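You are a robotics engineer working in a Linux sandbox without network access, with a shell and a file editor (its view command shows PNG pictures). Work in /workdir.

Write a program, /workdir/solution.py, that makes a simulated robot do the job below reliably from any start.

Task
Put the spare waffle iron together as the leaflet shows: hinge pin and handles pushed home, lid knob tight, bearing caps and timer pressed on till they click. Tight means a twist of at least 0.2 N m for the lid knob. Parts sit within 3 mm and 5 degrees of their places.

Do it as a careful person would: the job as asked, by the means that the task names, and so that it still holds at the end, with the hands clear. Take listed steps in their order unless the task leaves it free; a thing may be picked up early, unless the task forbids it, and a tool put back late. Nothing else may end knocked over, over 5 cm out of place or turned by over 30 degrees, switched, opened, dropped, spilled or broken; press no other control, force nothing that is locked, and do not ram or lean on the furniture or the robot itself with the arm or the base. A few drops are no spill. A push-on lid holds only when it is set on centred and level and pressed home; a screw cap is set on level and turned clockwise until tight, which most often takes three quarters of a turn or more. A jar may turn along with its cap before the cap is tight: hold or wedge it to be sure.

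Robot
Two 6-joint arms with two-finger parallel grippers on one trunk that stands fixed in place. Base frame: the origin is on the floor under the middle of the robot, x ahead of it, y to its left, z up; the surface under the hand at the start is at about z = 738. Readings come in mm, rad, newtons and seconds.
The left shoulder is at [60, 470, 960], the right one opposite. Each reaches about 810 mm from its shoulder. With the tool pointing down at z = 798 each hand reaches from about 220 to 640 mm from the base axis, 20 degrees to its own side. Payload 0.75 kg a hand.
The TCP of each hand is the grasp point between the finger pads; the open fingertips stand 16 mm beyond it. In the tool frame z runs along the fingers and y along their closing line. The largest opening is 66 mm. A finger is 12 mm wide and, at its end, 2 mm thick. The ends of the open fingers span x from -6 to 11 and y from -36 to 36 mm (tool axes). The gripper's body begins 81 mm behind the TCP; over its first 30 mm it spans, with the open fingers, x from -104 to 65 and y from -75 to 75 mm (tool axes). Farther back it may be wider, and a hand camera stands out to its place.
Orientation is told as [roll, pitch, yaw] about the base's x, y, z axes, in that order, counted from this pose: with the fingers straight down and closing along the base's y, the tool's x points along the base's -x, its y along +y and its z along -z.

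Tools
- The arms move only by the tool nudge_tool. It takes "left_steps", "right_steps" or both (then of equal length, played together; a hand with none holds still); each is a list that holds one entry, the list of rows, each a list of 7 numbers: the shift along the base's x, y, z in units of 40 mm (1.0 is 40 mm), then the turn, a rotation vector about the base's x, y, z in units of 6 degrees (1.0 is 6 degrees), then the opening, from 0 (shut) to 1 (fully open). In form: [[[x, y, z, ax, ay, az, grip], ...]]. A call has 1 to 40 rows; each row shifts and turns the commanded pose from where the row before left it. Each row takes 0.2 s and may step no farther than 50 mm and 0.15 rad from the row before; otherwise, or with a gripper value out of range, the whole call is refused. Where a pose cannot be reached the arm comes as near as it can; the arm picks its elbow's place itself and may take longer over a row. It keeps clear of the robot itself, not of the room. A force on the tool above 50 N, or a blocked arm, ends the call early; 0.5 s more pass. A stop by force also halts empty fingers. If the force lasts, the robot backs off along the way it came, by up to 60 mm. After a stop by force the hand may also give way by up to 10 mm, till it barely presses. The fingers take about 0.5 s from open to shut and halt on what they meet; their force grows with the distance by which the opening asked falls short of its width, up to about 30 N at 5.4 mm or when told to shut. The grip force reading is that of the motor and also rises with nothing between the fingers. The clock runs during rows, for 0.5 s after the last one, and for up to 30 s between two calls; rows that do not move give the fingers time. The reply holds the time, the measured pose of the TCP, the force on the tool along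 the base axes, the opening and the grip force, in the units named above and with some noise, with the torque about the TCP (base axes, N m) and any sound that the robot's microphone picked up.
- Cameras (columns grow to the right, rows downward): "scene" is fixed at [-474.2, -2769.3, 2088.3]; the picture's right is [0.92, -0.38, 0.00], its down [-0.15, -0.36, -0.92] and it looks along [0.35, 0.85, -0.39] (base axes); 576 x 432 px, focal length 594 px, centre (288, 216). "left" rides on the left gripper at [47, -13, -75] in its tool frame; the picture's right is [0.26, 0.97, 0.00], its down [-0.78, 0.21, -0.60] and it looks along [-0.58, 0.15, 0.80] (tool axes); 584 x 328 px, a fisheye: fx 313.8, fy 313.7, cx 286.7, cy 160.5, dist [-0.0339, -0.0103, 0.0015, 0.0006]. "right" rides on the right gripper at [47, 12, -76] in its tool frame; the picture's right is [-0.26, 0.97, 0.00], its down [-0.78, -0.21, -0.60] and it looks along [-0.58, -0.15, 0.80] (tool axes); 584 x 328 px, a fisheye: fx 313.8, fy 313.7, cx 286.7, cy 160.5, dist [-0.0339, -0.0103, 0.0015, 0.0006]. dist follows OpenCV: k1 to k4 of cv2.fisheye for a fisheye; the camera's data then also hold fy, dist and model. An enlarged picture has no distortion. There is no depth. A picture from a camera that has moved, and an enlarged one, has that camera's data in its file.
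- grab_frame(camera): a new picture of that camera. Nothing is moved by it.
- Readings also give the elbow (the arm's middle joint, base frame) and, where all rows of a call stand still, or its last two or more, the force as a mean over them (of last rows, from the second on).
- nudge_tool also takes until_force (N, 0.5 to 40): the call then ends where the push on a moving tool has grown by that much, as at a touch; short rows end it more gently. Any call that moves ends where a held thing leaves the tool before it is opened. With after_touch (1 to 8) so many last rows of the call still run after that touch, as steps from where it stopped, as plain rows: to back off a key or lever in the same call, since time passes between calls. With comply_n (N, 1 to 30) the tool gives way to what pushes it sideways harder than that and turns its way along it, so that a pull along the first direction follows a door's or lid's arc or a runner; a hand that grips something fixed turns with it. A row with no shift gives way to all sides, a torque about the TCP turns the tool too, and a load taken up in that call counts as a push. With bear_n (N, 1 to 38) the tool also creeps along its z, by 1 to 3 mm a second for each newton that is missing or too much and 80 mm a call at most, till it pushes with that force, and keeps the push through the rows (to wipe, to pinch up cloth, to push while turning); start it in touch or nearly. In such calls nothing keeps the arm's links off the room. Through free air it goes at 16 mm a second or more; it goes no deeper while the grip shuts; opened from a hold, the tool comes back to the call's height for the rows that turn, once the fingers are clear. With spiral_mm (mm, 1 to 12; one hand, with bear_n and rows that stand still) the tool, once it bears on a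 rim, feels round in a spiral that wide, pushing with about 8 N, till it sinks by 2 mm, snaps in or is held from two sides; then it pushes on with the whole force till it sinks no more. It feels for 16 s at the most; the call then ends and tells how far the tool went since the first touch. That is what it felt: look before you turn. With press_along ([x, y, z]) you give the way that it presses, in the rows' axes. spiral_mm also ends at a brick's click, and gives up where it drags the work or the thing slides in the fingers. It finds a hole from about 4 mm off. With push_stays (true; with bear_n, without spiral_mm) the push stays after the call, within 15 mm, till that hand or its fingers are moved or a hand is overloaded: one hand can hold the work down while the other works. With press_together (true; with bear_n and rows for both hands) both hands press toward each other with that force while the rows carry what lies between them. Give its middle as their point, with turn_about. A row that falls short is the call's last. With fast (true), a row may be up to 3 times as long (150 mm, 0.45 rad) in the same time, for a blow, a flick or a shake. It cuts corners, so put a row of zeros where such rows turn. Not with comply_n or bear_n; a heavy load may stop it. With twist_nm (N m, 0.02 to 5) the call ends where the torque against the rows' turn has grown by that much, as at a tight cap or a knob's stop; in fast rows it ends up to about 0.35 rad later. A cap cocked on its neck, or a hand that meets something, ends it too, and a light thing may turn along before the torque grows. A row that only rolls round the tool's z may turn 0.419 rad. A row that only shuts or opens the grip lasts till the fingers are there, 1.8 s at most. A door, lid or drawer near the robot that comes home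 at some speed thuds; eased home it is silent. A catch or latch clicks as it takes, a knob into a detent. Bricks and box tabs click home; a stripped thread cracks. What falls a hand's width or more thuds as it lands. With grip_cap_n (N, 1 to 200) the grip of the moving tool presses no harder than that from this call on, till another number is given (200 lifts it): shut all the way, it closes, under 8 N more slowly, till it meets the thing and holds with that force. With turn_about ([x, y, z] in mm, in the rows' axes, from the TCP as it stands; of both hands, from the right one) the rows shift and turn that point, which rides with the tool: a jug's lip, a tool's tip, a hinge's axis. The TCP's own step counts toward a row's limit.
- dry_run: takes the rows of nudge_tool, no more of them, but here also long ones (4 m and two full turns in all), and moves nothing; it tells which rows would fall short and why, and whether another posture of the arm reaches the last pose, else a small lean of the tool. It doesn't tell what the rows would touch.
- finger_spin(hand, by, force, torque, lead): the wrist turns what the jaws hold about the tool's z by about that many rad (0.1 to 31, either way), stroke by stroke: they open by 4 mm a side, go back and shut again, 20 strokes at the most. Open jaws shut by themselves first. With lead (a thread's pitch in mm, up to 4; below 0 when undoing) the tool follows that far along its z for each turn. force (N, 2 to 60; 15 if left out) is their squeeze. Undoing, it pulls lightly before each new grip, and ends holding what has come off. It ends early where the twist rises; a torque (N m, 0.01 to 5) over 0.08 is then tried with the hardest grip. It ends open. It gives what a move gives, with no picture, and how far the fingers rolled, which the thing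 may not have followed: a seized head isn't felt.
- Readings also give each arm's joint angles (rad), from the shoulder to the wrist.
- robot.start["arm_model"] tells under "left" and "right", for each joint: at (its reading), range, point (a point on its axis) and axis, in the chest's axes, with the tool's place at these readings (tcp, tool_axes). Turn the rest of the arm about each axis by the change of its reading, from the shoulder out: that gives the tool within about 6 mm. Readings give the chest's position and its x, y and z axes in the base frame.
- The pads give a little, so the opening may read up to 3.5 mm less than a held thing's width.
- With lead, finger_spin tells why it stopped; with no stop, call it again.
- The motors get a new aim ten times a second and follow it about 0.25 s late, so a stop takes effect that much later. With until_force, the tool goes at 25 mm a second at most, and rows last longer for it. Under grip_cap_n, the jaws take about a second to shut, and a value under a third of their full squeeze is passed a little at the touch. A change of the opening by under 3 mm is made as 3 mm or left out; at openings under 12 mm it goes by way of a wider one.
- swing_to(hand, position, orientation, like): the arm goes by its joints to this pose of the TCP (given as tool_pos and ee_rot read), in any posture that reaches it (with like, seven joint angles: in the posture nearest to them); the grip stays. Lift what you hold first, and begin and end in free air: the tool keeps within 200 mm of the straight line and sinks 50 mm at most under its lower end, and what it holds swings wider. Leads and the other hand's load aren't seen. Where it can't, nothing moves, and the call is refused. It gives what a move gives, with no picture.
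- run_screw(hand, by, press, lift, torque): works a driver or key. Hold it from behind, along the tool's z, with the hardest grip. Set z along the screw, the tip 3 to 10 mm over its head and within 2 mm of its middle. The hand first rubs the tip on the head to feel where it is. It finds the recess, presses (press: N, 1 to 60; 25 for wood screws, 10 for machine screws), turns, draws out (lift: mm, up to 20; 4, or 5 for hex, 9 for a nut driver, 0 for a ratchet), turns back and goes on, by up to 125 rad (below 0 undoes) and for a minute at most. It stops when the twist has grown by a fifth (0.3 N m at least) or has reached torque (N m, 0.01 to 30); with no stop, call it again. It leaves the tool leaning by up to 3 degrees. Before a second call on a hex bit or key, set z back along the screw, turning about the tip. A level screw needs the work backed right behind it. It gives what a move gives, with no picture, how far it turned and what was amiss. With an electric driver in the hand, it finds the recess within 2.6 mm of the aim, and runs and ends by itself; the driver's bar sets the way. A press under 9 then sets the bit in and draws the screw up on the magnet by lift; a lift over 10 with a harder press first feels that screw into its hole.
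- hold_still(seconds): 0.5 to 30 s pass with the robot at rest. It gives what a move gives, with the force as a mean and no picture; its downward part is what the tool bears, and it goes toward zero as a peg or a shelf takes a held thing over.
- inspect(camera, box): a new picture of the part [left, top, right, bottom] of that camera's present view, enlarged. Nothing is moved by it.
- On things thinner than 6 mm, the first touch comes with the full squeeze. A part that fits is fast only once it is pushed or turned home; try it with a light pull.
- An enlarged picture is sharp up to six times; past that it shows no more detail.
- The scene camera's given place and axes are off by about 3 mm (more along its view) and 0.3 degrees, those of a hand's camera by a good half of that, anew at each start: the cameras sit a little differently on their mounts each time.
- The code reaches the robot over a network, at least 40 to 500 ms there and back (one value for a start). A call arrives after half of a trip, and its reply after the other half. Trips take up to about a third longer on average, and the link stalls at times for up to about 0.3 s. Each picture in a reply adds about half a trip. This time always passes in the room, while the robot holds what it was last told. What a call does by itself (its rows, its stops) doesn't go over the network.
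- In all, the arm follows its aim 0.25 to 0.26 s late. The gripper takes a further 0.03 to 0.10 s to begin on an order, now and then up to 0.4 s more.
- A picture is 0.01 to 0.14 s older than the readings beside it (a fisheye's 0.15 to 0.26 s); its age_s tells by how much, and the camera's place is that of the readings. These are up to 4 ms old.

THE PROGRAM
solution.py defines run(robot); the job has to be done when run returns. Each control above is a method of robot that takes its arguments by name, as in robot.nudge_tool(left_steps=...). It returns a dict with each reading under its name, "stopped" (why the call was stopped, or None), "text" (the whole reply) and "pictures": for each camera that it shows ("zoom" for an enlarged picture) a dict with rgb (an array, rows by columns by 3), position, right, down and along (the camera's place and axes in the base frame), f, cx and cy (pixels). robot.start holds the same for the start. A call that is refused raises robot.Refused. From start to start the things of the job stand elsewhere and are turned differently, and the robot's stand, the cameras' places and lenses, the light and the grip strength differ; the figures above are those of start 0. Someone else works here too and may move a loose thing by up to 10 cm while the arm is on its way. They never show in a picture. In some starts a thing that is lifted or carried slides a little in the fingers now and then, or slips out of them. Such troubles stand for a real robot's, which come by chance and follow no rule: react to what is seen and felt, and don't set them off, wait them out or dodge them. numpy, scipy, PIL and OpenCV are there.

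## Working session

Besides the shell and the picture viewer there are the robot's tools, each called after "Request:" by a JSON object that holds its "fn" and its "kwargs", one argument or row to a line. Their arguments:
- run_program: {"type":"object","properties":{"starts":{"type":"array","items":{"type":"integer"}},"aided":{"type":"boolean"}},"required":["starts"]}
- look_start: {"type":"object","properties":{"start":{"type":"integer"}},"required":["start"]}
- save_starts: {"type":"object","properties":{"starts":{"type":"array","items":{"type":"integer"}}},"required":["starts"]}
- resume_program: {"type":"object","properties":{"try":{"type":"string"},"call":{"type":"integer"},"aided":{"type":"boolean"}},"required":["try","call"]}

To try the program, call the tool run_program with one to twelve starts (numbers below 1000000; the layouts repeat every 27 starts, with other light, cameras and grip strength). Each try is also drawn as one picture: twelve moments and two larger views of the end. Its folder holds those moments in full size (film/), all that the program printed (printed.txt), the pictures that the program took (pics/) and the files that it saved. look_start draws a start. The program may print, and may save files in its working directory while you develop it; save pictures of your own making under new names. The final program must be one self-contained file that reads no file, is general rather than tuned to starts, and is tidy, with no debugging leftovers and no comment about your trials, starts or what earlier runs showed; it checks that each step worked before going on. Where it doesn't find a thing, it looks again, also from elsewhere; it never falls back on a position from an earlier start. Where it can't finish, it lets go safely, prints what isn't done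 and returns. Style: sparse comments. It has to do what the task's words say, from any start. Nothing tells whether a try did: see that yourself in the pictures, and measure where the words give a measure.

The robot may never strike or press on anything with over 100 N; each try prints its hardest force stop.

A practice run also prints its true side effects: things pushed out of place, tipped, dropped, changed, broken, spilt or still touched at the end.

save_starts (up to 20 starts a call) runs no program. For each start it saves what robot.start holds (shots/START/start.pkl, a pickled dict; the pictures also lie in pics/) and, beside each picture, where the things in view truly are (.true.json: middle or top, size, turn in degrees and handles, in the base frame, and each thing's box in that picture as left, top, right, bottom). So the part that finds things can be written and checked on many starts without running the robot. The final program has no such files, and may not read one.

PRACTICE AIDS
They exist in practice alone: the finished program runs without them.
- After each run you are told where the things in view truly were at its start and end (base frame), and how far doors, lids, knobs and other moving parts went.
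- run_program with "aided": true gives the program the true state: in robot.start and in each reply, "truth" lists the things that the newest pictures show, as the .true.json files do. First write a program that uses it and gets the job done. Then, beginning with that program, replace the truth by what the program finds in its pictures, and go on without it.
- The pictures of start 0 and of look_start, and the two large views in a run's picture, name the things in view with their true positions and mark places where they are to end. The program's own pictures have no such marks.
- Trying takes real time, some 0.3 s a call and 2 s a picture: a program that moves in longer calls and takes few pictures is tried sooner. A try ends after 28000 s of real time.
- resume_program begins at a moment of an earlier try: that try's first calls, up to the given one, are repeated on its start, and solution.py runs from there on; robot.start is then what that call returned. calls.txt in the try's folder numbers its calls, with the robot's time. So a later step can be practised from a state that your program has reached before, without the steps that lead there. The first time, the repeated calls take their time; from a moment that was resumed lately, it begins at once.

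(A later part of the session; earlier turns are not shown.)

```bash
cd /workdir && cat src/e_belief.py src/f_arm.py
```

```text
# ---------------------------------------------------------------- what is known, and how well

class Belief:
    """A Kalman filter over the arms' errors, the cameras' mounts and the places of all things."""

    def __init__(self):
        self.P = np.zeros((0, 0))
        self.nodes = []
        self.dice = np.random.RandomState(1)

    def add(self, node, cov):
        node.at = slice(len(self.P), len(self.P) + len(cov))
        self.P = np.pad(self.P, (0, len(cov)))
        self.P[node.at, node.at] = cov
        self.nodes.append(node)

    def fade(self, at, kept, cov):
        self.P[at, :] *= kept
        self.P[:, at] *= kept
        self.P[at, at] += cov

    def relative(self, eye, body):
        """The body's pose in the camera, its slopes against the state, and its covariance."""
        C = inv(eye.pose()) @ body.pose()
        G = body.slopes() - adjoint(inv(C)) @ eye.slopes()
        return C, G, G @ self.P @ G.T + spread(0.1, 0.1, 0.1, 0.05, 0.05, 0.05)

    def take(self, eye, body, fit):
        C, G, S = self.relative(eye, body)
        PG = self.P @ G.T
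        gain = PG @ np.linalg.inv(S)
        dx = gain @ unscrew(inv(C) @ fit.taken)
        goal = C @ screw(G @ dx)
        for _ in range(2):
            for node in self.nodes:
                node.shift(dx[node.at])
            dx = gain @ unscrew(inv(body.pose()) @ eye.pose() @ goal)
        self.P = self.P - PG @ np.linalg.solve(np.eye(6) + fit.H @ S, fit.H) @ PG.T
        self.P = (self.P + self.P.T) / 2


class Body:
    def __init__(self, belief, parent, local, cov, shape=None):
        self.belief, self.parent, self.local, self.shape = belief, parent, local, shape
        belief.add(self, cov)

    def pose(self):
        return self.local if self.parent is None else self.parent.pose() @ self.local

    def slopes(self):
        if self.parent is None:
            G = np.zeros((6, len(self.belief.P)))
        else:
            G = adjoint(inv(self.local)) @ self.parent.slopes()
        G[:, self.at] += np.eye(6)
        return G

    def shift(self, dx):
        self.local = self.local @ screw(dx)

    def put(self, parent, local, cov):
        self.parent, self.local = parent, local
        self.belief.fade(self.at, 0.0, cov)

    def loosen(self, cov):
        self.belief.fade(self.at, 1.0, cov)


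class Fit:
    """The pose C of a shape in a view, from its edges and a prior (C0, S)."""

    def __init__(self, view, shape, C0, S, others=(), start=None):
        self.view, self.shape, self.C0, self.S, self.others = view, shape, C0, S, others
        self.C = C0 if start is None else start
        self.H = np.zeros((6, 6))
        self.match = self.shown = self.strain = 0.0

    def trace(self, most=400):
        return Trace(self.view, self.shape, self.C, self.others, most)

    def guesses(self, dice, count=3):
        """The likeliest poses, by trying many from the prior on the edge maps."""
        t = self.trace(140)
        if len(t.uv) < 12:
            return []
        root = np.linalg.cholesky(self.S)
        P, cam = apply(self.C, t.X), self.view.cam
        flow = np.array([cam.pixels(apply(self.C @ screw(0.01 * e), t.X)) - cam.pixels(P) for e in root.T]) * 100
        reach = np.sqrt(np.mean(((flow * t.normal).sum(2) ** 2).sum(0)))
        if reach < 1.5:
            return [self.C]
        t.weight /= t.weight.sum()

        def scores(z, blur):
            uv = t.uv.astype(np.float32) + np.tensordot(z.astype(np.float32), flow.astype(np.float32), 1) + 0.5
            u, v = (np.clip(uv[..., k], 0, self.view.size[k] - 1).astype(int) for k in (0, 1))
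            return self.view.edge_maps(blur)[t.bin, v, u] @ t.weight - 0.004 * (z * z).sum(1)

        blur = 2 if reach < 5 else 4 if reach < 18 else 7
        z = dice.randn(int(np.clip(60 * reach ** 1.7, 600, 16000)), 6) * 1.3
        z[0] = 0
        score, found = scores(z, blur), []
        across = (flow * t.normal).sum(2)
        metric = (across * t.weight) @ across.T
        jog = np.linalg.cholesky(np.linalg.inv(np.eye(6) + metric / blur ** 2))
        for _ in range(count):
            best = z[score.argmax()]
            score[(((z - best) @ metric) * (z - best)).sum(1) < (1.2 * blur) ** 2] = -9
            for size, fine in ((1.0, blur), (0.6, min(blur, 4)), (0.4, 2), (0.2, 2)):
                near = best + np.vstack([np.zeros(6), dice.randn(300, 6) @ jog.T * size])
                best = near[scores(near, fine).argmax()]
            found.append(self.C @ screw(root @ best))
        return found

    def refine(self):
        stiff = np.linalg.inv(self.S)
        for reach, blurs in ((8, (2.5, 2.0, 1.6, 1.3)), (4, (1.2, 1.0, 1.0))):
            t = self.trace()
            if len(t.uv) < 12:
                self.match = self.shown = 0.0
                return self
            t.search(reach)
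            scale = self.view.cam.f[0] / np.linalg.norm(apply(self.C, t.X), axis=1)
            for blur in blurs:
                d, trust = t.pull(self.C, blur)
                w = trust * t.weight
                w *= min(0.3, 24 / (w.sum() + 1e-9)) / (0.45 ** 2 + (0.22 * scale) ** 2)
                J = t.slopes(self.C)
                self.H = (J.T * w) @ J
                off = unscrew(inv(self.C0) @ self.C)
                self.C = self.C @ screw(np.linalg.solve(self.H + stiff, (J.T * w) @ d - stiff @ off))
        weight = t.weight * np.where(t.outline, 1.0, 0.5)
        self.shown = t.weight.sum()
        self.match = t.pull(self.C, np.maximum(1.0, 0.25 * scale)[:, None])[1] @ weight / weight.sum()
        self.soften(t.X, np.median(scale), stiff)
        return self

    def soften(self, X, scale, stiff):
        """Allows for the errors that all edges of one view share, and for more if the fit is strained."""
        middle = X.mean(0)
        sight = middle - inv(self.C)[:3, 3]
        radius = max(np.sqrt(((X - middle) ** 2).sum(1).mean()), 5.0)
        error = np.hypot(0.15, 0.25 / scale)
        N = np.diag(np.r_[np.full(3, error), np.full(3, error / radius + 0.03 * DEG)] ** 2)
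        N[:3, :3] += np.outer(sight, sight) * (1.3 * error / radius) ** 2
        N = adjoint(pose(middle)) @ N @ adjoint(pose(middle)).T
        H = self.H + 0.01 * stiff
        seen = np.linalg.solve(H, (H + stiff) @ unscrew(inv(self.C0) @ self.C))
        N = N + np.linalg.inv(H)
        self.strain = seen @ np.linalg.solve(N + self.S, seen)
        self.H = np.linalg.inv(N * max(1.0, self.strain / 7))
        self.taken = self.C0 @ screw(np.linalg.solve(self.H + stiff, self.H @ seen))

    def worth(self):
        return self.match - 0.004 * self.strain

    def best(self, dice, count=3):
        fits = [Fit(self.view, self.shape, self.C0, self.S, self.others, C).refine()
                for C in self.guesses(dice, count)]
        return max(fits, key=Fit.worth, default=self)


# ---------------------------------------------------------------- the arms

PLAY = vec(0.2, 1.7, 0.5, 0.3, 0.3, 0.35) * DEG
GIVE = vec(1.0, 0.22, 0.25, 4.0, 1.3, 4.5) * DEG
SAG = vec(0, 0.65, 0.6, 0, 0, 0)
Q_MID = vec(0.5, 0.3, 1.5, 0, 1.2, 0)
DRIFT = spread(0.45, 0.45, 0.45, 0.08, 0.08, 0.08)
FINGER = np.array([(-1.6, 0, 16), (8.5, 0, 16), (8.5, 1.3, 16), (-1.6, 1.3, 16), (18, 5, -34), (18, 25, -34),
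                   (-29, 7, -60), (-29, 25, -60), (18, 7, -60), (18, 25, -60)])
KNUCKLE = np.array([(21 + 11 * np.cos(a), y, 11 * np.sin(a) - 46) for a in np.arange(12) * np.pi / 6 for y in (5, 26)]
                   + [(x, y, -66) for x in (-28, 24) for y in (6, 30)])


def corners(x, y, z):
    return np.array([(a, b, c) for a in x for b in y for c in z], float)


def crust(points, step):
    """Points all over the convex hull of some corners."""
    found = []
    for a, b, c in points[ConvexHull(points).simplices]:
        n = int(1.5 * np.linalg.norm([b - a, c - a, c - b], axis=1).max() / step) + 1
        i, j = np.nonzero(np.add.outer(np.arange(n + 1), np.arange(n + 1)) <= n)
        found.append(a + np.outer(i / n, b - a) + np.outer(j / n, c - a))
    return thinned(np.vstack(found), step)


JAW = [FINGER, KNUCKLE, corners((-26, 22), (5, 40), (-95, -64))]
PALM = [corners((-30, 25), pm(63), (-102, -74)), corners(pm(28), pm(32), (-220, -100)),
        corners((-112, -58), pm(22), (-137, -92)), corners((-60, -28), pm(20), (-137, -105)),
        corners((25, 66), pm(26), (-102, -64))]
JAW_POINTS = np.vstack([crust(FINGER, 3.0)[crust(FINGER, 3.0)[:, 2] > -15]] + [crust(P, 9.0) for P in JAW])
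PALM_POINTS = np.vstack([crust(P, 18.0) for P in PALM])
JAW_SOLIDS, PALM_SOLIDS = [hull(P) for P in JAW], [hull(P) for P in PALM]


def hand_points(width):
    jaw = JAW_POINTS + EY * width / 2
    return np.vstack([jaw, jaw * (1, -1, 1), PALM_POINTS])


def hand_shape(width):
    s = Shape(1)
    for body in PALM_SOLIDS:
        s.solid(body)
    for body in JAW_SOLIDS:
        for k in BOTH:
            s.solid(Convex(body.n * (1, k, 1), body.d + body.n[:, 1] * width / 2))
    return s


def finger_edges(width):
    s = Shape(1.5)
    for k in BOTH:
        back, front, outer, heel, brow = [(x, k * (y + width / 2), z) for x, y, z in (
            (-1.62, -0.13, 16), (8.45, -0.13, 16), (8.45, 1.14, 16), (-23.5, 5.94, -45), (15.65, 18.96, -22))]
        s.line(front, back, (0, -k, 0), EZ, weight=3)
        s.line(back, heel, (0, -k, 0), (-1, 0, 0.15))
        s.line(outer, brow, (0, k, 0.4), (1, 0, 0.25))
    return s.done()


def read_pose(reply, hand):
    roll, pitch, yaw = reply[hand + "_ee_rot"]
    return pose(reply[hand + "_tool_pos"], rz(yaw) @ ry(pitch) @ rx(roll) @ DOWN)


class Arm:
    """One arm: where its tool truly is, and the rows that bring it somewhere in spite of play and sag."""

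    def __init__(self, hand, start, belief):
        self.hand, self.belief = hand, belief
        self.errors = np.zeros(36)
        deviation = np.r_[vec(1.5, 0.6, 0.6, 3.5, 2.5, 4) * DEG, np.full(6, 0.25 * DEG),
                          vec(0, 0.03, 0.08, 0.3, 0.3, 0) * DEG, 5, 5, 5, np.full(3, 0.35 * DEG),
                          0.8, 0.8, 0.8, np.full(3, 0.1 * DEG), np.sqrt(np.diag(DRIFT))]
        belief.add(self, np.diag(deviation ** 2))
        self.held, self.touching, self.grip, self.q = None, None, 1.0, None
        self.bias, self.side = np.zeros(6), np.zeros(6)
        self.note(start)
        self.lose_track()
        self.given_mount = inv(read_pose(start, hand)) @ Camera(start["pictures"][hand]).T
        self.lens = Camera(start["pictures"][hand])
        self.eye = Body(belief, self, self.given_mount, spread(1.8, 1.8, 1.8, 0.17, 0.17, 0.17))
        self.fingers = Body(belief, self, np.eye(4), np.zeros((6, 6)))

    def note(self, reply):
        q = np.delete(np.array(reply[self.hand + "_joint angles"], float), 2)
        finer = joints_for(self.hand, read_pose(reply, self.hand))
        if finer is not None and np.abs(finer - q).max() < 0.004:
            q = finer
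        if self.q is not None:
            far, turned = gap(forward(self.hand, q), forward(self.hand, self.q))
            kept = np.exp(-far / 200 - turned / 1.5)
            self.errors[30:] *= kept
            self.belief.fade(slice(self.at.stop - 6, self.at.stop), kept, (1 - kept ** 2) * DRIFT)
        self.q = self.last = q
        self.width = reply[self.hand + "_gripper_width"]
        self.force = np.array(reply.get(self.hand + "_mean force", reply[self.hand + "_contact_force"]))

    def load(self, q):
        tau = weight_torques(self.hand, q)
        if self.held is not None and self.held.borne:
            tau = tau + torques(self.hand, q, -EZ * self.held.borne, apply(self.held.local, self.held.kind.centre))
        return tau

    def _offsets(self, q):
        e = self.errors
        return e[:6] + e[6:12] * (q - Q_MID) + e[12:18] * self.load(q)

    def _ends(self):
        S = pose(shoulder(self.hand))
        return S @ screw(self.errors[18:24]) @ inv(S), screw(self.errors[24:30] + self.errors[30:])

    def pose(self, q=None):
        q = self.q if q is None else q
        base, tool = self._ends()
        return base @ forward(self.hand, q + self._offsets(q)) @ tool

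    def joints(self, T, margin=0.05):
        """The readings at which the tool truly is at T, or None."""
        base, tool = self._ends()
        q = joints_for(self.hand, inv(base) @ T @ inv(tool))
        if q is None:
            return None
        q = q - self._offsets(q - self.errors[:6])
        inside = np.all(q > Q_LOW + margin) and np.all(q < Q_HIGH - margin)
        return q if inside and q[2] > 0.3 + margin and q[4] > 0.15 + margin else None

    def slopes(self):
        axes, points, T = arm_axes(self.hand, self.q + self._offsets(self.q))
        J = np.vstack([(np.cross(axes, T[:3, 3] - points) @ T[:3, :3]).T, (axes @ T[:3, :3]).T])
        G = np.zeros((6, len(self.belief.P)))
        G[:, self.at] = np.hstack([J, J * (self.q - Q_MID), J * self.load(self.q),
                                   adjoint(inv(T) @ pose(shoulder(self.hand))), np.eye(6), np.eye(6)])
        return G

    def shift(self, dx):
        self.errors = self.errors + dx

    def sag(self, q):
        return GIVE * (self.load(q) - (1 - SAG) * weight_torques(self.hand, q))

    def rows(self, path, push=None):
        """Rows for a list of joint readings; push is a force that the tool is to exert at the end."""
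        rows = []
        for k, q in enumerate(path):
            self.side = np.clip(self.side + (q - self.last) / (0.04 * DEG + 0.04 * PLAY), -1, 1)
            self.aim = q - self.sag(q) - self.bias + self.side * PLAY / 2
            if push is not None:
                self.aim = self.aim + GIVE * torques(self.hand, q, push[k])
            rows += self.rows_to(forward(self.hand, self.aim))
            self.last = q
        return rows

    def rows_to(self, T):
        shift = T[:3, 3] - self.command[:3, 3]
        turn = rotvec(T[:3, :3] @ self.command[:3, :3].T)
        n = int(max(np.linalg.norm(shift) / 48, np.linalg.norm(turn) / 0.145)) + 1
        self.command = T
        return [[*map(float, shift / 40 / n), *map(float, turn / (6 * DEG) / n), self.grip]] * n

    def still(self, count):
        return [[0.0] * 6 + [self.grip]] * count

    def learn(self):
        """After a move through free air: correct the sag by where the joints came to rest."""
        off = self.q - self.aim - self.sag(self.q) - self.bias
        sliding = np.abs(self.side) > 0.9
        beyond = off - np.clip(off, -PLAY / 2, PLAY / 2)
        self.bias += np.where(sliding, 0.5 * (off + self.side * PLAY / 2 + beyond), beyond)
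        self.side = np.clip(-(self.q - self.aim - self.sag(self.q) - self.bias) / (PLAY / 2), -1, 1)

    def lose_track(self):
        """After a stop or a seeking move the robot's own aim lies about where the arm is."""
        self.side[:] = 0
        self.aim = self.q - self.sag(self.q) - self.bias
        self.command, self.in_step = forward(self.hand, self.aim), False

    def limbs(self, q=None):
        elbow, wrist, _ = arm_points(self.hand, self.q if q is None else q)
        return np.vstack([np.linspace(shoulder(self.hand), elbow, 6)[2:], np.linspace(elbow, wrist, 9)[1:]])

    def mask(self, view):
        covered = np.zeros(view.free.shape, np.uint8)
        back = inv(self.eye.local)
        for k in BOTH:
            for piece in (FINGER, KNUCKLE):
                P = apply(back, (piece + EY * self.width / 2) * (1, k, 1))
                P = P[P[:, 2] > 1]
                rim = P[ConvexHull(P[:, :2] / P[:, 2:]).vertices]
                rim = np.concatenate([np.linspace(rim[i - 1], rim[i], 8) for i in range(len(rim))])
                cv2.fillPoly(covered, [np.clip(view.cam.pixels(rim), -9000, 9000).round().astype(np.int32)], 1)
        grow = 2 * int(1.5 + view.cam.f[0] / 300) + 1
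        view.free = (cv2.dilate(covered, np.ones((grow, grow))) == 0) & (view.rgb.max(2) > 0)
```

```bash
cd /workdir && cat src/g_find.py src/h_world.py src/i_hands.py
```

```text
# ---------------------------------------------------------------- finding parts on the table

RED, BLUE, DARK, GREEN, PLAIN = range(5)
UPRIGHT = np.eye(4)


def colours(view):
    """How much each pixel is red, blue, dark, green, or none of these."""
    if not hasattr(view, "colours"):
        rgb = cv2.GaussianBlur(view.rgb.astype(np.float32), (0, 0), 1.0)
        light = rgb.mean(2)
        r, g, b = np.moveaxis(rgb + 8, 2, 0)
        bright = np.percentile(light[view.free], 85) if view.free.any() else 200
        red, blue, green = (np.clip(v, 0, 1) for v in (
            ((r - g) / r - 0.25) / 0.12, ((b - r) / b - 0.25) / 0.15, ((g - r) / g - 0.12) / 0.1 * (g > b)))
        vivid = np.maximum(red, blue)
        dark = np.clip((0.68 - light / bright) / 0.15, 0, 1) * (1 - vivid)
        view.colours = np.array([red, blue, dark, green, (1 - vivid) * (1 - dark)], np.float32)
    return view.colours


def paint(kind, P):
    """The colour of points on a part, or -1 where it tells nothing."""
    x, y, z = P.T
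    if kind is FRAME:
        return np.where((abs(x - 140) < 20) & (abs(y + 72) < 18), RED, DARK)
    if kind is LID:
        return np.where(z > 44, DARK, -1)
    if kind is PIN:
        return np.where(y < -17, RED, np.where(y > -5, PLAIN, -1))
    if kind is TIMER:
        top = np.where((abs(x) < 16) & (abs(y - 6.5) < 6), GREEN, np.where(np.hypot(x, y + 9.4) < 3.5, RED, -1))
        return np.where(z > 18, np.where((abs(x) > 8) & (y < -4), PLAIN, top), PLAIN)
    return np.full(len(P), {BLOCK: BLUE, HANDLE: RED, CAP: DARK, KNOB: DARK, EARED: DARK, BOSSED: DARK}.get(kind, -1))


def some(rows, most):
    return rows[np.random.RandomState(0).permutation(len(rows))[:most]]


def tint(view, kind, C):
    """How well the colours in a view agree with a part at C; None if they tell nothing."""
    P = some(kind.skin, 1500)
    uv = view.cam.pixels(apply(C, P))
    shown = view.inside(uv) & ~kind.shape.hides(P, inv(C)[:3, 3], -1.5)
    colour, (u, v) = paint(kind, P)[shown], uv[shown].round().astype(int).T
    agree = [min(1.0, colours(view)[c, v, u][colour == c].mean() * (3 if c == GREEN else 1))
             for c in np.unique(colour) if c >= 0 and (colour == c).sum() > 3]
    return np.mean(agree) if agree else None


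class Stencil:
    """What a part that rests in a given way shows from above: rows of x, y, level, direction or colour, weight."""

    def __init__(self, kind, rest):
        s, above = kind.shape, apply(inv(rest), (0, 0, 5000))
        X, seen, outline = s.facing(above)
        P, D = apply(rest, X), s.D @ rest[:3, :3].T
        keep = seen & (np.abs(D[:, 2]) < 0.3) & ~s.hides(X, above)
        keep &= (np.maximum(s.A @ rest[2, :3], s.B @ rest[2, :3]) > 0.5) & (P[:, 2] > 3)
        level = lambda z: np.round(z / 6) * 6
        edges = np.c_[P[:, :2], level(P[:, 2]), np.arctan2(D[:, 1], D[:, 0]), 1.0 + outline]
        self.edges = some(edges[keep], 110)
        self.edges[:, 4] /= self.edges[:, 4].sum()
        P, colour = apply(rest, kind.skin), paint(kind, kind.skin)
        keep = (colour >= 0) & ~s.hides(kind.skin, above, -0.8)
        groups = [some(np.c_[P[:, :2], level(P[:, 2]), colour][keep & (colour == c)], 16) for c in set(colour[keep])]
        self.spots = np.vstack([np.zeros((0, 5))] + [np.c_[g, np.full(len(g), 0.6 / len(g) / len(groups))]
                                                     for g in groups])
        self.reach = np.linalg.norm(self.edges[:, :2], axis=1).max()


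class Sweep:
    """Slides a stencil over a view that is laid out on the table, within a rectangle of it."""

    def __init__(self, view, C, stencil, low, high, free):
        self.view, self.C, self.stencil, self.free = view, C, stencil, free
        self.cell = np.clip(stencil.reach / 28, 1.5, 4.0)
        self.pad = int(stencil.reach / self.cell) + 6
        self.count = np.maximum(((high - low) / self.cell).astype(int), 1)
        self.origin = low - self.pad * self.cell
        self.grid = np.moveaxis(np.indices(self.count + 2 * self.pad), 0, -1) * self.cell + self.origin
        scale = view.cam.f[0] / np.linalg.norm(apply(C, (*(low + high) / 2, 0)))
        self.blur = 2 if scale * self.cell < 2.8 else 4 if scale * self.cell < 5.5 else 7
        self.levels, self.layers = {}, {}

    def layer(self, z, direction=None, colour=None):
        if z not in self.levels:
            P = apply(self.C, np.dstack([self.grid, np.full(self.grid.shape[:2], z)]))
            uv = self.view.cam.pixels(P)
            ok = self.view.inside(uv) & (P[..., 2] > 30)
            u, v = np.moveaxis(np.where(ok[..., None], uv + 0.5, 0).astype(int), -1, 0)
            self.levels[z] = u, v, (ok & self.free[v, u]).astype(np.float32), np.gradient(uv, axis=(0, 1))
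        u, v, ok, (along_x, along_y) = self.levels[z]
        key = z, direction, colour
        if key not in self.layers:
            if colour is None:
                t = along_x * np.cos(direction * np.pi / 16) + along_y * np.sin(direction * np.pi / 16)
                k = np.round(np.arctan2(t[..., 0], -t[..., 1]) / np.pi * BINS).astype(int) % BINS
                self.layers[key] = self.view.edge_maps(self.blur)[k, v, u] * ok
            else:
                self.layers[key] = (colours(self.view)[colour, v, u] - 0.5) * ok
        return self.layers[key], ok

    def scores(self, yaw, first, count):
        total, shown = np.zeros((2, *count), np.float32)
        R = rz(yaw)[:2, :2] / self.cell
        for rows in (self.stencil.edges, self.stencil.spots):
            places = np.round(rows[:, :2] @ R.T).astype(int) + self.pad + first
            for (i, j), (z, what, weight) in zip(places.tolist(), rows[:, 2:].tolist()):
                if rows is self.stencil.edges:
                    layer, ok = self.layer(z, direction=round((what + yaw) / np.pi * 16) % 16)
                    shown += weight * ok[i:i + count[0], j:j + count[1]]
                else:
                    layer, ok = self.layer(z, colour=int(what))
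                total += weight * layer[i:i + count[0], j:j + count[1]]
        return total / np.maximum(shown, 0.75) - (shown < 0.45)

    def places(self, turns, most):
        """The likeliest places, each as its score and a few poses."""
        step = self.cell / self.stencil.reach
        yaws = np.arange(0, 2 * np.pi / turns, max(2 * step, 6 * DEG)) if turns else np.zeros(1)
        stack = np.array([self.scores(yaw, 0, self.count) for yaw in yaws])
        best, found = stack.max(0), []
        while len(found) < most and best.max() > 0.12:
            at = np.array(np.unravel_index(best.argmax(), best.shape))
            by_yaw, poses = stack[(slice(None), *(slice(max(a - 2, 0), a + 3) for a in at))].max((1, 2)), []
            for _ in range(2 if turns else 1):
                coarse = yaws[by_yaw.argmax()]
                by_yaw[np.abs(wrap(yaws - coarse, 2 * np.pi / max(turns, 1))) < 0.5] = -9
                fine = coarse + (np.arange(-3, 4) * 1.5 * DEG if turns else np.zeros(1))
                near = np.array([self.scores(yaw, at - 3, (7, 7)) for yaw in fine])
                k, i, j = np.unravel_index(near.argmax(), near.shape)
                poses.append((near.max(), flat(*self.grid[tuple(at + self.pad - 3 + (i, j))], 0, fine[k])))
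            top = max(score for score, _ in poses)
            found.append((top, [T for score, T in poses if score > 0.7 * top]))
            best[np.linalg.norm(np.moveaxis(np.indices(best.shape), 0, -1) - at, axis=2) * self.cell < 28] = -9
        return found


# ---------------------------------------------------------------- moving and looking

class Trouble(Exception):
    """A step that did not work."""


class Part(Body):
    def __init__(self, belief, kind, parent, local, cov):
        super().__init__(belief, parent, local, cov, kind.shape)
        self.kind, self.borne, self.fitted = kind, 0.0, False

    def centre(self):
        return apply(self.pose(), self.shape.middle)

    def rides_on(self, body):
        return self.parent is body or (isinstance(self.parent, Part) and self.parent.rides_on(body))


class Room:
    """What one arm and its load have to keep clear of."""

    def __init__(self, world, arm, without=()):
        self.arm, self.floor = arm, world.table.local[2, 3]
        other = world.other(arm)
        things = [p for p in world.parts if p not in without and not p.rides_on(arm)]
        self.things = cKDTree(np.vstack([world.leaflet] + [apply(p.pose(), p.kind.skin) for p in things]),
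                              balanced_tree=False)
        self.other_hand = cKDTree(apply(other.pose(), hand_points(other.width)))
        self.other_limbs = cKDTree(other.limbs())

    def clearance(self, q, width, load=None, floor=True):
        """How far the arm at q stays from everything, up to 40 mm; load is points in the tool's axes."""
        P = hand_points(width)
        slack = np.clip(-0.12 * (P[:, 2] + 15), 0, 9)
        if load is not None:
            P, slack = np.vstack([P, load]), np.r_[slack, np.zeros(len(load))]
        P, limbs = apply(self.arm.pose(q), P), self.arm.limbs(q)
        far = lambda tree, points, most: tree.query(points, distance_upper_bound=most)[0]
        gaps = [40, (far(self.things, P, 50) - slack).min(), far(self.things, limbs, 90).min() - 50,
                far(self.other_hand, P[::3], 65).min() - 25, far(self.other_limbs, P[::3], 110).min() - 70,
                far(self.other_hand, limbs, 110).min() - 70, far(self.other_limbs, limbs, 150).min() - 110]
        return min(gaps + [(P[:, 2] - slack).min() - self.floor] * floor)


class Rig:
    """The robot with what it knows of the table."""

    def __init__(self, robot):
        self.robot, self.belief = robot, Belief()
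        self.left, self.right = self.arms = [Arm(hand, robot.start, self.belief) for hand in SIDE]
        self.table = Body(self.belief, None, flat(0, 0, 740), spread(0, 0, 7, 0, 0, 0))
        self.parts, self.leaflet = [], np.zeros((1, 3))

    def other(self, arm):
        return self.right if arm is self.left else self.left

    def note(self, reply):
        for arm in self.arms:
            arm.note(reply)
        self.reply = reply
        return reply

    def send(self, plans, **how):
        """Plays rows for one or both arms; False if they were cut short."""
        count = max(len(rows) for rows in plans.values())
        for first in range(0, count, 40):
            steps = {arm.hand + "_steps": [(rows + arm.still(count - len(rows)))[first:first + 40]]
                     for arm, rows in plans.items()}
            reply = self.note(self.robot.nudge_tool(**steps, **how))
            short = bool(reply["stopped"]) or any("out of reach" in key for key in reply)
            if short or "bear_n" in how or "comply_n" in how:
                for arm in plans:
                    arm.lose_track()
            if short:
                return False
        return True

    def get_in_step(self, arm):
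        """Rows count from the robot's own aim; a swing on the spot makes that known again."""
        if not arm.in_step:
            T = arm.command
            try:
                self.note(self.robot.swing_to(
                    hand=arm.hand, position=T[:3, 3].tolist(), like=np.insert(arm.q, 2, 0).tolist(),
                    orientation=Rotation.from_matrix(T[:3, :3] @ DOWN).as_euler("xyz").tolist()))
                arm.in_step = True
            except self.robot.Refused:
                pass

    def set_grip(self, arm, width):
        arm.grip = float(np.clip(width / 66, 0, 1))
        self.send({arm: arm.still(4)})

    def line(self, arm, A, B, step):
        far, turned = gap(A, B)
        n = int(max(far / step, turned * 300 / step)) + 1
        path = [arm.joints(blend(A, B, (k + 1) / n), 0.0) for k in range(n)]
        return None if any(q is None for q in path) else path

    def glide(self, arm, T, step=12.0, **how):
        """A straight move of the tool."""
        path = self.line(arm, arm.pose(), T, step)
        if path is None:
            raise Trouble(f"the {arm.hand} hand does not reach")
        free = self.send({arm: arm.rows(path) + arm.still(2)}, **how)
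        if free and arm.touching is None:
            arm.learn()
        return free

    def settle(self, arm, goal, within=0.8, tries=4):
        """Repeats small moves till the tool is at the pose that goal() gives."""
        for _ in range(tries):
            far, turned = gap(arm.pose(), goal())
            if far < within and turned < within * DEG:
                break
            self.glide(arm, goal(), 6.0)

    def load_of(self, arm):
        carried = [apply(inv(arm.pose()) @ p.pose(), p.kind.coarse) for p in self.parts if p.rides_on(arm)]
        return thinned(np.vstack(carried), 12.0) if carried else None

    def raised(self, arm, q, height):
        """A pose above q, drawn in towards the shoulder as far as it has to be."""
        T = shifted(arm.pose(q), height * EZ)
        inward = unit((shoulder(arm.hand) - T[:3, 3]) * (1, 1, 0))
        return next((B for B in (shifted(T, inward * d) for d in range(0, 200, 20))
                     if arm.joints(B) is not None), None)

    def route(self, arm, q, room):
        """Legs of a way to q: straight up, across by the joints, straight down."""
        load, step = self.load_of(arm), 34.0 if arm.held is None else 24.0
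        width = max(arm.width, 66 * arm.grip)
        ends = [(arm.pose(e)[:3, 3], min(room.clearance(e, width, load), 18) - 2) for e in (arm.q, q)]
        best = -99, None
        for up, down in sorted(((a, b) for a in (0, 50, 110, 180, 260) for b in (0, 50, 110, 180, 260)), key=sum):
            A, B = self.raised(arm, arm.q, up), self.raised(arm, q, down)
            if A is None or B is None:
                continue
            a, b = arm.joints(A), arm.joints(B)
            n = int(max(np.abs(b - a) * (650, 650, 500, 300, 300, 270)) / step) + 1
            legs = [self.line(arm, arm.pose(), A, 0.7 * step) if up else [], list(np.linspace(a, b, n + 1)[1:]),
                    self.line(arm, B, arm.pose(q), 0.7 * step) if down else []]
            if any(leg is None for leg in legs):
                continue
            worst = 0
            for p in sum(legs, []):
                need = min([18] + [c + 0.12 * np.linalg.norm(arm.pose(p)[:3, 3] - at) for at, c in ends])
                worst = min(worst, room.clearance(p, width, load) - need)
                if worst < best[0]:
                    break
            if worst > best[0]:
                best = worst, legs
            if worst == 0:
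                break
        return best[1] if best[0] > -7 else None

    def travel(self, arm, T):
        q = arm.joints(T)
        legs = None if q is None else self.route(arm, q, Room(self, arm))
        if legs is None:
            raise Trouble(f"no free way for the {arm.hand} hand")
        rows = sum((arm.rows(leg) + arm.still(2) for leg in legs if leg), [])
        if not self.send({arm: rows}):
            raise Trouble(f"the {arm.hand} hand was stopped on its way")
        arm.learn()

    def viewpoints(self, arm, target, distance, steepness, pixel=(290, 115)):
        """Reachable tool poses that show the target from the given steepness, the handiest first."""
        ray = arm.eye.local[:3, :3] @ arm.lens.T[:3, :3].T @ arm.lens.rays(pixel)
        side = unit(np.cross(ray, EX))
        M = np.array([ray, side, np.cross(ray, side)])
        outward, found = np.arctan2(*(target - shoulder(arm.hand))[1::-1]), []
        for elevation in steepness:
            for bearing in outward + np.arange(-90, 91, 15) * DEG:
                for roll in (0, -0.5, 0.5):
                    R = rz(bearing) @ ry(elevation * DEG) @ rx(roll) @ M
                    T = pose(target - R @ (ray * distance + arm.eye.local[:3, 3]), R)
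                    q = arm.joints(T, 0.12)
                    if q is not None:
                        found.append((abs(q[3]) + 0.5 * abs(q[5]) + 0.015 * abs(elevation - steepness[0]), T))
        return [T for _, T in sorted(found, key=lambda f: f[0])]

    def go_to_any(self, arm, poses):
        room = Room(self, arm)
        for T in poses:
            if room.clearance(arm.joints(T), 66, self.load_of(arm)) > 25:
                try:
                    self.travel(arm, T)
                    return True
                except Trouble:
                    pass
        return False

    def picture(self, arm, at=None, size=None):
        """A view of the hand's camera; if a point is given, enlarged to so many mm around it."""
        if at is None:
            pic = self.robot.grab_frame(camera=arm.hand)["pictures"][arm.hand]
        else:
            P, limit = apply(inv(arm.eye.pose()), at), vec(*arm.lens.rgb.shape[1::-1])
            half = np.clip(size / 2 * arm.lens.f[0] / np.linalg.norm(P), 45, limit[1] / 2)
            middle = np.clip(arm.lens.pixels(P), half, limit - half)
            box = np.r_[middle - half, middle + half].astype(int).tolist()
            pic = self.robot.inspect(camera=arm.hand, box=box)["pictures"]["zoom"]
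        view = View(pic)
        view.arm = arm
        arm.mask(view)
        return view

    def in_the_way(self, view, part):
        back, other = inv(view.arm.eye.pose()), self.other(view.arm)
        sight = unit(apply(back, part.centre()))
        near = [(p.shape, back @ p.pose()) for p in self.parts if p is not part and np.linalg.norm(
            np.cross(sight, apply(back, p.centre()))) < p.shape.size + part.shape.size]
        return near + [(hand_shape(other.width), back @ other.pose())]

    def measure(self, view, part, least=0.42):
        """Fits a part to a view and takes that in; None if the view does not show enough of it."""
        C, _, S = self.belief.relative(view.arm.eye, part)
        fit = Fit(view, part.shape, C, S, self.in_the_way(view, part))
        if fit.trace().weight.sum() < 14:
            return None
        fit = fit.best(self.belief.dice)
        good = fit.shown > 12 and fit.match > least and fit.strain < 35
        if good:
            self.belief.take(view.arm.eye, part, fit)
        self.record(view, part, fit, good)
        return good

    def record(self, view, part, fit, good):
        pass

    def measure_all(self, view, parts=None):
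        eye = view.arm.eye.pose()[:3, 3]
        parts = [p for p in self.parts if np.linalg.norm(p.centre() - eye) < 620] if parts is None else parts
        return {p: self.measure(view, p) for p in sorted(parts, key=lambda p: -p.shape.size)}

    def calibrate_mount(self, arm):
        for width in (40, 66):
            self.set_grip(arm, width)
            view = self.picture(arm, arm.pose()[:3, 3], 95)
            view.free = view.rgb.max(2) > 0
            C, _, S = self.belief.relative(arm.eye, arm.fingers)
            fit = Fit(view, finger_edges(arm.width), C, S).best(self.belief.dice)
            if fit.match > 0.45:
                self.belief.take(arm.eye, arm.fingers, fit)
            self.record(view, arm.fingers, fit, fit.match > 0.45)


# ---------------------------------------------------------------- taking hold

PAD = vec(3, 0, 9)
LYING = spread(1.5, 1.5, 0, 0, 0, 1.5)


class Grip:
    """A pose of the tool in a part's axes, with the width that it meets."""

    def __init__(self, point, closing, approach, width, cost, play=8.0):
        R = np.array([np.cross(closing, approach), closing, approach]).T
        self.T, self.width, self.cost = pose(point - R @ PAD, R), width, cost
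        self.opening = min(66.0, width + 2 * play)


def grips_at(point, closing, width, cost=0.0, play=8.0):
    closing = unit(closing)
    return [Grip(vec(*point), k * closing, rot(closing * a) @ -EZ, width, cost, play)
            for a in np.arange(-90, 91, 10) * DEG for k in BOTH]
```

```bash
cd /workdir && cat src/dev_log.py exp9.py mk.sh vv.py; ls; ls runs; ls start0/pics
```

```text
import pickle, time, copy
np.set_printoptions(suppress=True, precision=2, linewidth=200)
OUT = open("out.txt", "w")
def say(*a):
    print(*a, file=OUT, flush=True)
NAMES = {'waffle iron frame': (FRAME, 0), 'drip pan': (PAN, 0), 'bearing block': (BLOCK, 0), 'iron housing': (HOUSING, -41), 'eared waffle grid': (EARED, 0),
         'bossed waffle grid': (BOSSED, 0), 'iron lid': (LID, -62.5), 'hinge pin': (PIN, 0), 'iron handle': (HANDLE, 0), 'bearing cap': (CAP, 0), 'lid knob': (KNOB, 0), 'clip-on timer': (TIMER, 0)}
def true_parts(reply):
    return [(NAMES[t['name']][0], flat(*t['centre'][:2], t['foot_top_z'][0], t['yaw'] * DEG) @ flat(NAMES[t['name']][1], 0, 0), t) for t in reply.get('truth', []) if t['name'] in NAMES]
def show(T):
    return '(%.1f %.1f %.1f | %.1f %.1f %.1f)' % (*T[:3, 3], *Rotation.from_matrix(T[:3, :3]).as_euler('xyz', degrees=True))
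class Spy:
    def __init__(self, robot):
        self.robot, self.start, self.Refused, self.n, self.truth, self.pic = robot, robot.start, robot.Refused, 0, true_parts(robot.start), None
    def __getattr__(self, name):
        def call(**kw):
            r = getattr(self.robot, name)(**kw); self.n += 1
            if r.get('truth'): self.truth = true_parts(r)
            if r.get('pictures'): self.pic = list(r['pictures'].values())[0]
            extra = {k: v for k, v in r.items() if not k.startswith(("left_", "right_", "chest", "stopped in")) and k not in ("text", "pictures", "truth", "time", "head pan, tilt") and v is not None and 'times;' not in k and 'joints allow' not in k and k != 'taken'}
            if extra: say('   !! call', self.n, name, str(extra)[:420])
            return r
        return call
class Logged:
    views = None
    def picture(self, arm, *a, **k):
        view = super().picture(arm, *a, **k)
        self.flush(); self.cur = (self.robot.n, view, [])
        if self.views is not None:
            self.views.append(dict(n=self.robot.n, hand=arm.hand, pic=self.robot.pic, reply={k: v for k, v in self.reply.items() if k not in ('pictures', 'truth')}, eye=arm.eye.pose(), truth=[(k.name, T) for k, T, t in self.robot.truth]))
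        return view
    def flush(self):
        if getattr(self, 'cur', None):
            n, view, marks = self.cur
            im = (255 * (view.rgb / 255.) ** 0.75).astype(np.uint8); im[~view.free] = im[~view.free] // 2 + np.uint8([0, 0, 60])
            for uv, good in marks:
                for u in uv: cv2.circle(im, tuple(np.round(u * 8).astype(int)), 4, (0, 255, 0) if good else (255, 0, 255), -1, cv2.LINE_AA, 3)
            cv2.putText(im, '%d %s' % (n, view.arm.hand), (3, 14), 0, 0.5, (255, 255, 0))
            cv2.imwrite('v%04d.jpg' % n, im[..., ::-1], [cv2.IMWRITE_JPEG_QUALITY, 90]); self.cur = None
    def record(self, view, part, fit, good):
        if getattr(self, 'cur', None) and self.cur[1] is view: self.cur[2].append((fit.trace().uv, good))
        name = part.kind.name if hasattr(part, 'kind') else 'fingers'
        err = ''
        ts = [T for k, T, t in self.robot.truth if hasattr(part, 'kind') and k is part.kind]
        if ts:
            P = part.pose(); T = min(ts, key=lambda T: np.linalg.norm(T[:3, 3] - P[:3, 3]))
            err = 'err %s %.1f' % (P[:3, 3] - T[:3, 3], wrap(yaw_of(P) - yaw_of(T), 2 * np.pi / part.kind.turns if part.kind.turns else 1e-9) / DEG)
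        say('    v%d %s %-13s %s m%.2f n%3d s%4.1f d%s %s' % (self.robot.n, view.arm.hand[0], name, 'ok ' if good else 'BAD', fit.match, fit.shown, fit.strain, show(inv(fit.C0) @ fit.C), err))

class Dev(Logged, Rig):
    def choose(self, arm, part, grips):
        room, found = Room(self, arm), []
        for g in grips:
            T = part.pose() @ g.T
            q, p = arm.joints(T, 0.08), arm.joints(shifted(T, 45 * EZ), 0.03)
            if q is not None and p is not None:
                found.append((g.cost + np.arccos(-T[2, 2]) + 0.15 * abs(q[5]) + 0.2 * abs(q[3]), g, q))
        for cost, g, q in sorted(found, key=lambda f: f[0]):
            c = room.clearance(q, g.opening)
            if c > 1.0:
                say('  grip cost %.2f clear %.1f' % (cost, c), show(part.pose() @ g.T), q)
                return g
        say('  no grip', len(found))

    def trial(self, arm, part, grips, tag):
        say('=====', tag, 'call', self.robot.n)
        g = self.choose(arm, part, grips)
        if g is None: return
        goal = lambda: part.pose() @ g.T
        back = lambda d: shifted(goal(), d * EZ)
        other = self.other(arm)
        self.travel(arm, back(45))
        self.go_to_any(other, self.viewpoints(other, part.centre(), 480, (30, 40, 22)))
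        part.loosen(LYING * 4)
        self.measure_all(self.picture(arm))
        self.measure(self.picture(arm, goal()[:3, 3], 120), part)
        self.set_grip(arm, g.opening)
        self.glide(arm, back(22)); self.settle(arm, lambda: back(22), 1.0)
        self.glide(arm, goal(), 6)
        say('  at grasp', show(inv(goal()) @ arm.pose()), arm.force)
        self.set_grip(arm, 0)
        say('  width', arm.width, 'force', self.reply[arm.hand + '_grasp_force'], show(inv(goal()) @ arm.pose()), arm.force)
        was = part.pose(); local = inv(arm.pose()) @ was
        part.put(arm, local, spread(2, 2, 2, 1, 1, 2)); arm.held = part; part.borne = part.kind.weight
        start = arm.pose()
        for h in (20, 45, 70):
            try: self.glide(arm, shifted(start, h * EZ), 5)
            except Trouble: break
            A = adjoint(inv(part.local) @ pose(PAD, part.local[:3, :3]))
            part.loosen(A @ spread(1, 1, 1, 4, 4, 1) @ A.T)
            self.measure(self.picture(arm), part)
            self.measure(self.picture(other, part.centre(), 330), part)
            say('  lifted', h, 'off', (arm.pose()[:3, 3] - start[:3, 3] - h * EZ), 'in hand', show(inv(local) @ part.local), 'width', arm.width, arm.force, self.reply[arm.hand + '_moment'], 'truth', [(t['centre'], t['tilt']) for k, T, t in self.robot.truth if k is part.kind])
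        self.picture(other, apply(arm.pose(), PAD), 90)
        self.glide(arm, shifted(start, 30 * EZ), 6); part.borne = 0
        self.glide(arm, start, 4)
        self.set_grip(arm, g.opening); arm.held = None
        part.put(self.table, inv(self.table.pose()) @ was, spread(4, 4, .15, .05, .05, 3))
        self.glide(arm, shifted(start, 45 * EZ))
        self.set_grip(arm, 66)
        self.measure(self.picture(arm), part)

def run(robot):
    w = Dev(Spy(robot)); w.views = []
    zt = w.robot.truth[0][1][2, 3]
    for k, T, t in w.robot.truth:
        w.parts.append(Part(w.belief, k, w.table, shifted(T, (0, 0, -zt)), spread(3, 3, 0.15, 0.05, 0.05, 1)))
    P = {p.kind: p for p in w.parts}
    w.leaflet = apply(P[FRAME].pose(), crust(corners(pm(260), (135, 345), (0, 275)), 12.0))
    for arm in w.arms:
        w.get_in_step(arm)
    for arm in w.arms:
        w.travel(arm, pose((280, 480 * SIDE[arm.hand], 1030), DOWN))
    for arm in w.arms:
        w.calibrate_mount(arm)
    for arm, spots in ((w.right, ((600, -170), (380, -150), (690, -640), (390, -560))), (w.left, ((600, -100), (380, -80), (400, 230), (680, 380)))):
        for spot in spots:
            w.go_to_any(arm, w.viewpoints(arm, vec(*spot, 740), 450, (70, 60, 50), (290, 150)))
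            w.measure_all(w.picture(arm))
        w.travel(arm, pose((280, 480 * SIDE[arm.hand], 1030), DOWN))
    ring = lambda r, z, width, angles: sum((grips_at((r * np.cos(a * DEG), r * np.sin(a * DEG), z), (np.cos(a * DEG), np.sin(a * DEG), 0), width) for a in angles), [])
    tests = [(w.right, PAN, grips_at((0, 88.5, 23), EY, 3) + grips_at((0, -88.5, 23), EY, 3), 'pan tab'),
             (w.right, PAN, grips_at((99, 0, 11.5), EX, 2) + grips_at((-99, 0, 11.5), EX, 2), 'pan wall'),
             (w.right, LID, grips_at((48, 0, 43), EY, 22.6), 'lid clip'),
             (w.left, HOUSING, ring(92.2, 15, 5.5, (-25, 25)), 'housing rim'),
             (w.left, HOUSING, grips_at((108, 0, 15), EY, 22), 'housing stem'),
             (w.left, EARED, ring(84, 19.5, 6, (0, 180, 30, 150, -30, -150)), 'eared rim'),
             (w.left, EARED, grips_at((0, 0, 18.5), EX, 12.3, play=2.5) + grips_at((0, 0, 18.5), EY, 12.3, play=2.5), 'eared stud'),
             (w.left, BOSSED, sum((grips_at((0, 0, 25), (np.cos(a), np.sin(a), 0), 22) for a in np.arange(12) * 15 * DEG), []), 'boss')]
    for arm, kind, grips, tag in tests:
        try:
            w.trial(arm, P[kind], grips, tag)
        except Trouble as e:
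            say('TROUBLE', e)
    w.flush()
    pickle.dump(w.views, open("views.pkl", "wb"))
#!/bin/bash
# usage: mk.sh extra files...
cat src/[a-z]_*.py "$@" > solution.py && python -m py_compile solution.py && wc -l solution.py
import sys,glob,cv2,numpy as np
d=sys.argv[1]; fs=sorted(glob.glob(f'runs/{d}/v*.jpg')); cols=int(sys.argv[2]); k=float(sys.argv[3])
if len(sys.argv)>4:
    sel=[]
    for a in sys.argv[4:]:
        lo,hi=(a.split('-')+[a])[:2]; sel+=[f for f in fs if int(lo)<=int(f[-8:-4])<=int(hi)]
    fs=sel
ims=[cv2.imread(f) for f in fs]; ims=[cv2.resize(i,None,fx=k,fy=k,interpolation=cv2.INTER_AREA if k<1 else cv2.INTER_CUBIC) for i in ims]
rows=[]
for i in range(0,len(ims),cols):
    r=ims[i:i+cols]; h=max(x.shape[0] for x in r); w=max(x.shape[1] for x in ims)
    M=np.zeros((h,w*cols,3),np.uint8)
    for j,x in enumerate(r): M[:x.shape[0],j*w:j*w+x.shape[1]]=x
    rows.append(M)
cv2.imwrite('tmp/a.png',np.vstack(rows)); print(len(ims))
__pycache__
alltruth.txt
bundle.py
calib.py
crop.py
dims1.pkl
errm.py
errm2.py
exp1.py
exp2.py
exp3.py
exp4.py
exp5.py
exp6.py
exp7.py
exp8.py
exp9.py
fing.py
m2.py
meas.py
mk.sh
mont.py
pics
plot.py
pmodels.py
replay.py
runs
shots
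showlog.py
solution.py
src
start0
tmp
topview.py
vv.py
003_start0
004_start0
005_start1
006_start7
007_start1
007_start11
007_start3
007_start4
007_start8
008_start12
008_start3
008_start7
009_start12
010_start3
010_start7
011_start12
012_start16
012_start2
013_start16
tmp
000_left.json
000_left.png
000_right.json
000_right.png
000_scene.json
000_scene.png
```

View /workdir/start0/pics/000_scene.png

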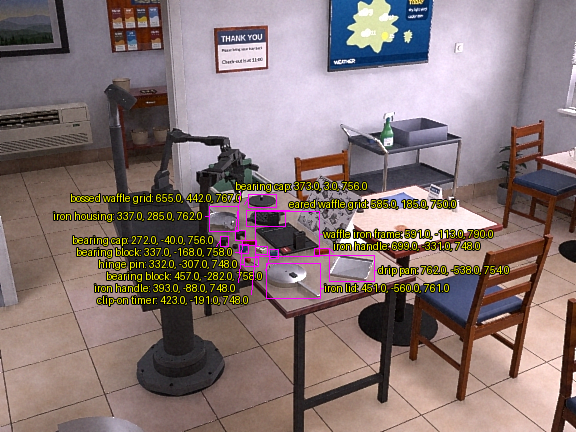

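```bash
cd /workdir && ls tmp | head -50; ls runs/003_start0 runs/003_start0/pics | head -60; cat topview.py; cat replay.py
```

```text
a.png
b.png
bundle.pkl
c0.py
cams12.pkl
cams3.pkl
cams7.pkl
f2.py
fit0.pkl
fit1.pkl
fit10.pkl
fit100.pkl
fit101.pkl
fit11.pkl
fit12.pkl
fit13.pkl
fit14.pkl
fit15.pkl
fit16.pkl
fit17.pkl
fit18.pkl
fit19.pkl
fit2.pkl
fit20.pkl
fit21.pkl
fit22.pkl
fit23.pkl
fit24.pkl
fit25.pkl
fit26.pkl
fit3.pkl
fit36.pkl
fit39.pkl
fit4.pkl
fit42.pkl
fit43.pkl
fit45.pkl
fit46.pkl
fit47.pkl
fit48.pkl
fit5.pkl
fit50.pkl
fit52.pkl
fit53.pkl
fit55.pkl
fit56.pkl
fit57.pkl
fit58.pkl
fit59.pkl
fit6.pkl
runs/003_start0:
calls.txt
film
film.png
pics
printed.txt
solution.py

runs/003_start0/pics:
000_left.json
000_left.png
000_right.json
000_right.png
000_scene.json
000_scene.png
001_zoom.json
001_zoom.png
002_zoom.json
002_zoom.png
003_zoom.json
003_zoom.png
004_zoom.json
004_zoom.png
005_zoom.json
005_zoom.png
006_zoom.json
006_zoom.png
007_zoom.json
007_zoom.png
008_zoom.json
008_zoom.png
009_zoom.json
009_zoom.png
010_zoom.json
010_zoom.png
import json,glob,sys,numpy as np,cv2
def truth_of(s):
    out={}
    for f in sorted(glob.glob(f'shots/{s}/pics/*.true.json')):
        d=json.load(open(f)); d=d['things'] if isinstance(d,dict) else d
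        for t in d: out[(t['name'],round(t['centre'][0]),round(t['centre'][1]))]=t
    return list(out.values())
COL={'bearing block':(255,100,0),'bearing cap':(0,0,0),'iron handle':(0,0,255),'hinge pin':(255,0,255),'lid knob':(60,60,60),'clip-on timer':(0,160,160)}
def draw(ts,k=0.3):
    im=np.full((int(800*k),int(1500*k),3),255,np.uint8)
    px=lambda x,y:(int((650-y)*k),int((950-x)*k))
    for sy in (470,-470): cv2.circle(im,px(60,sy),int(590*k),(180,220,180),1)
    for t in ts:
        a=np.radians(t['yaw']); c=np.array(t['centre'][:2]); R=np.array([[np.cos(a),-np.sin(a)],[np.sin(a),np.cos(a)]]); w,h=t['size'][:2]
        P=[px(*(c+R@(sx*w/2,sy*h/2))) for sx,sy in ((-1,-1),(1,-1),(1,1),(-1,1))]
        if t['name'] in COL: cv2.fillPoly(im,[np.array(P)],COL[t['name']])
        else: cv2.polylines(im,[np.array(P)],True,(0,0,0),1)
    return im
if __name__=='__main__':
    ims=[]
    for s in range(28):
        im=draw(truth_of(s)); cv2.putText(im,str(s),(5,15),0,0.5,(0,0,0)); cv2.rectangle(im,(0,0),im.shape[1::-1],(0,0,0)); ims.append(im)
    cv2.imwrite('tmp/a.png',np.vstack([np.hstack(ims[i:i+4]) for i in range(0,28,4)]))
import pickle,os,sys,glob
src=''.join(open(f).read() for f in sorted(glob.glob('/workdir/src/[a-z]_*.py'))+['/workdir/src/dev_log.py'])
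os.makedirs('/workdir/runs/tmp',exist_ok=True); os.chdir('/workdir/runs/tmp')
for f in glob.glob('v*.jpg'): os.remove(f)
exec(compile(src,'all.py','exec')); open('all.py','w').write(src); os.chdir('/workdir/runs/tmp')
KINDS={k.name:k for k,_ in NAMES.values()}
class Dev(Logged,Rig): pass
class Fake:
    class Refused(Exception): pass
def load(run):
    s=run.split('start')[1]; V=pickle.load(open(f'/workdir/runs/{run}/views.pkl','rb'))
    f=Fake(); f.start=pickle.load(open(f'/workdir/shots/{s}/start.pkl','rb')); w=Dev(Spy(f))
    T={(n,*T[:2,3].round(-1)):(KINDS[n],T,None) for v in V for n,T in v['truth']}; w.robot.truth=list(T.values())
    return w,V
def feed(w,v):
    w.flush(); w.note(v['reply']); arm=getattr(w,v['hand']); view=View(v['pic']); view.arm=arm; arm.mask(view); w.robot.n=v['n']; w.cur=(v['n'],view,[]); return view
def mount(w,view):
    arm=view.arm; view.free=view.rgb.max(2)>0
    C,_,S=w.belief.relative(arm.eye,arm.fingers); fit=Fit(view,finger_edges(arm.width),C,S).best(w.belief.dice); w.belief.take(arm.eye,arm.fingers,fit)
```

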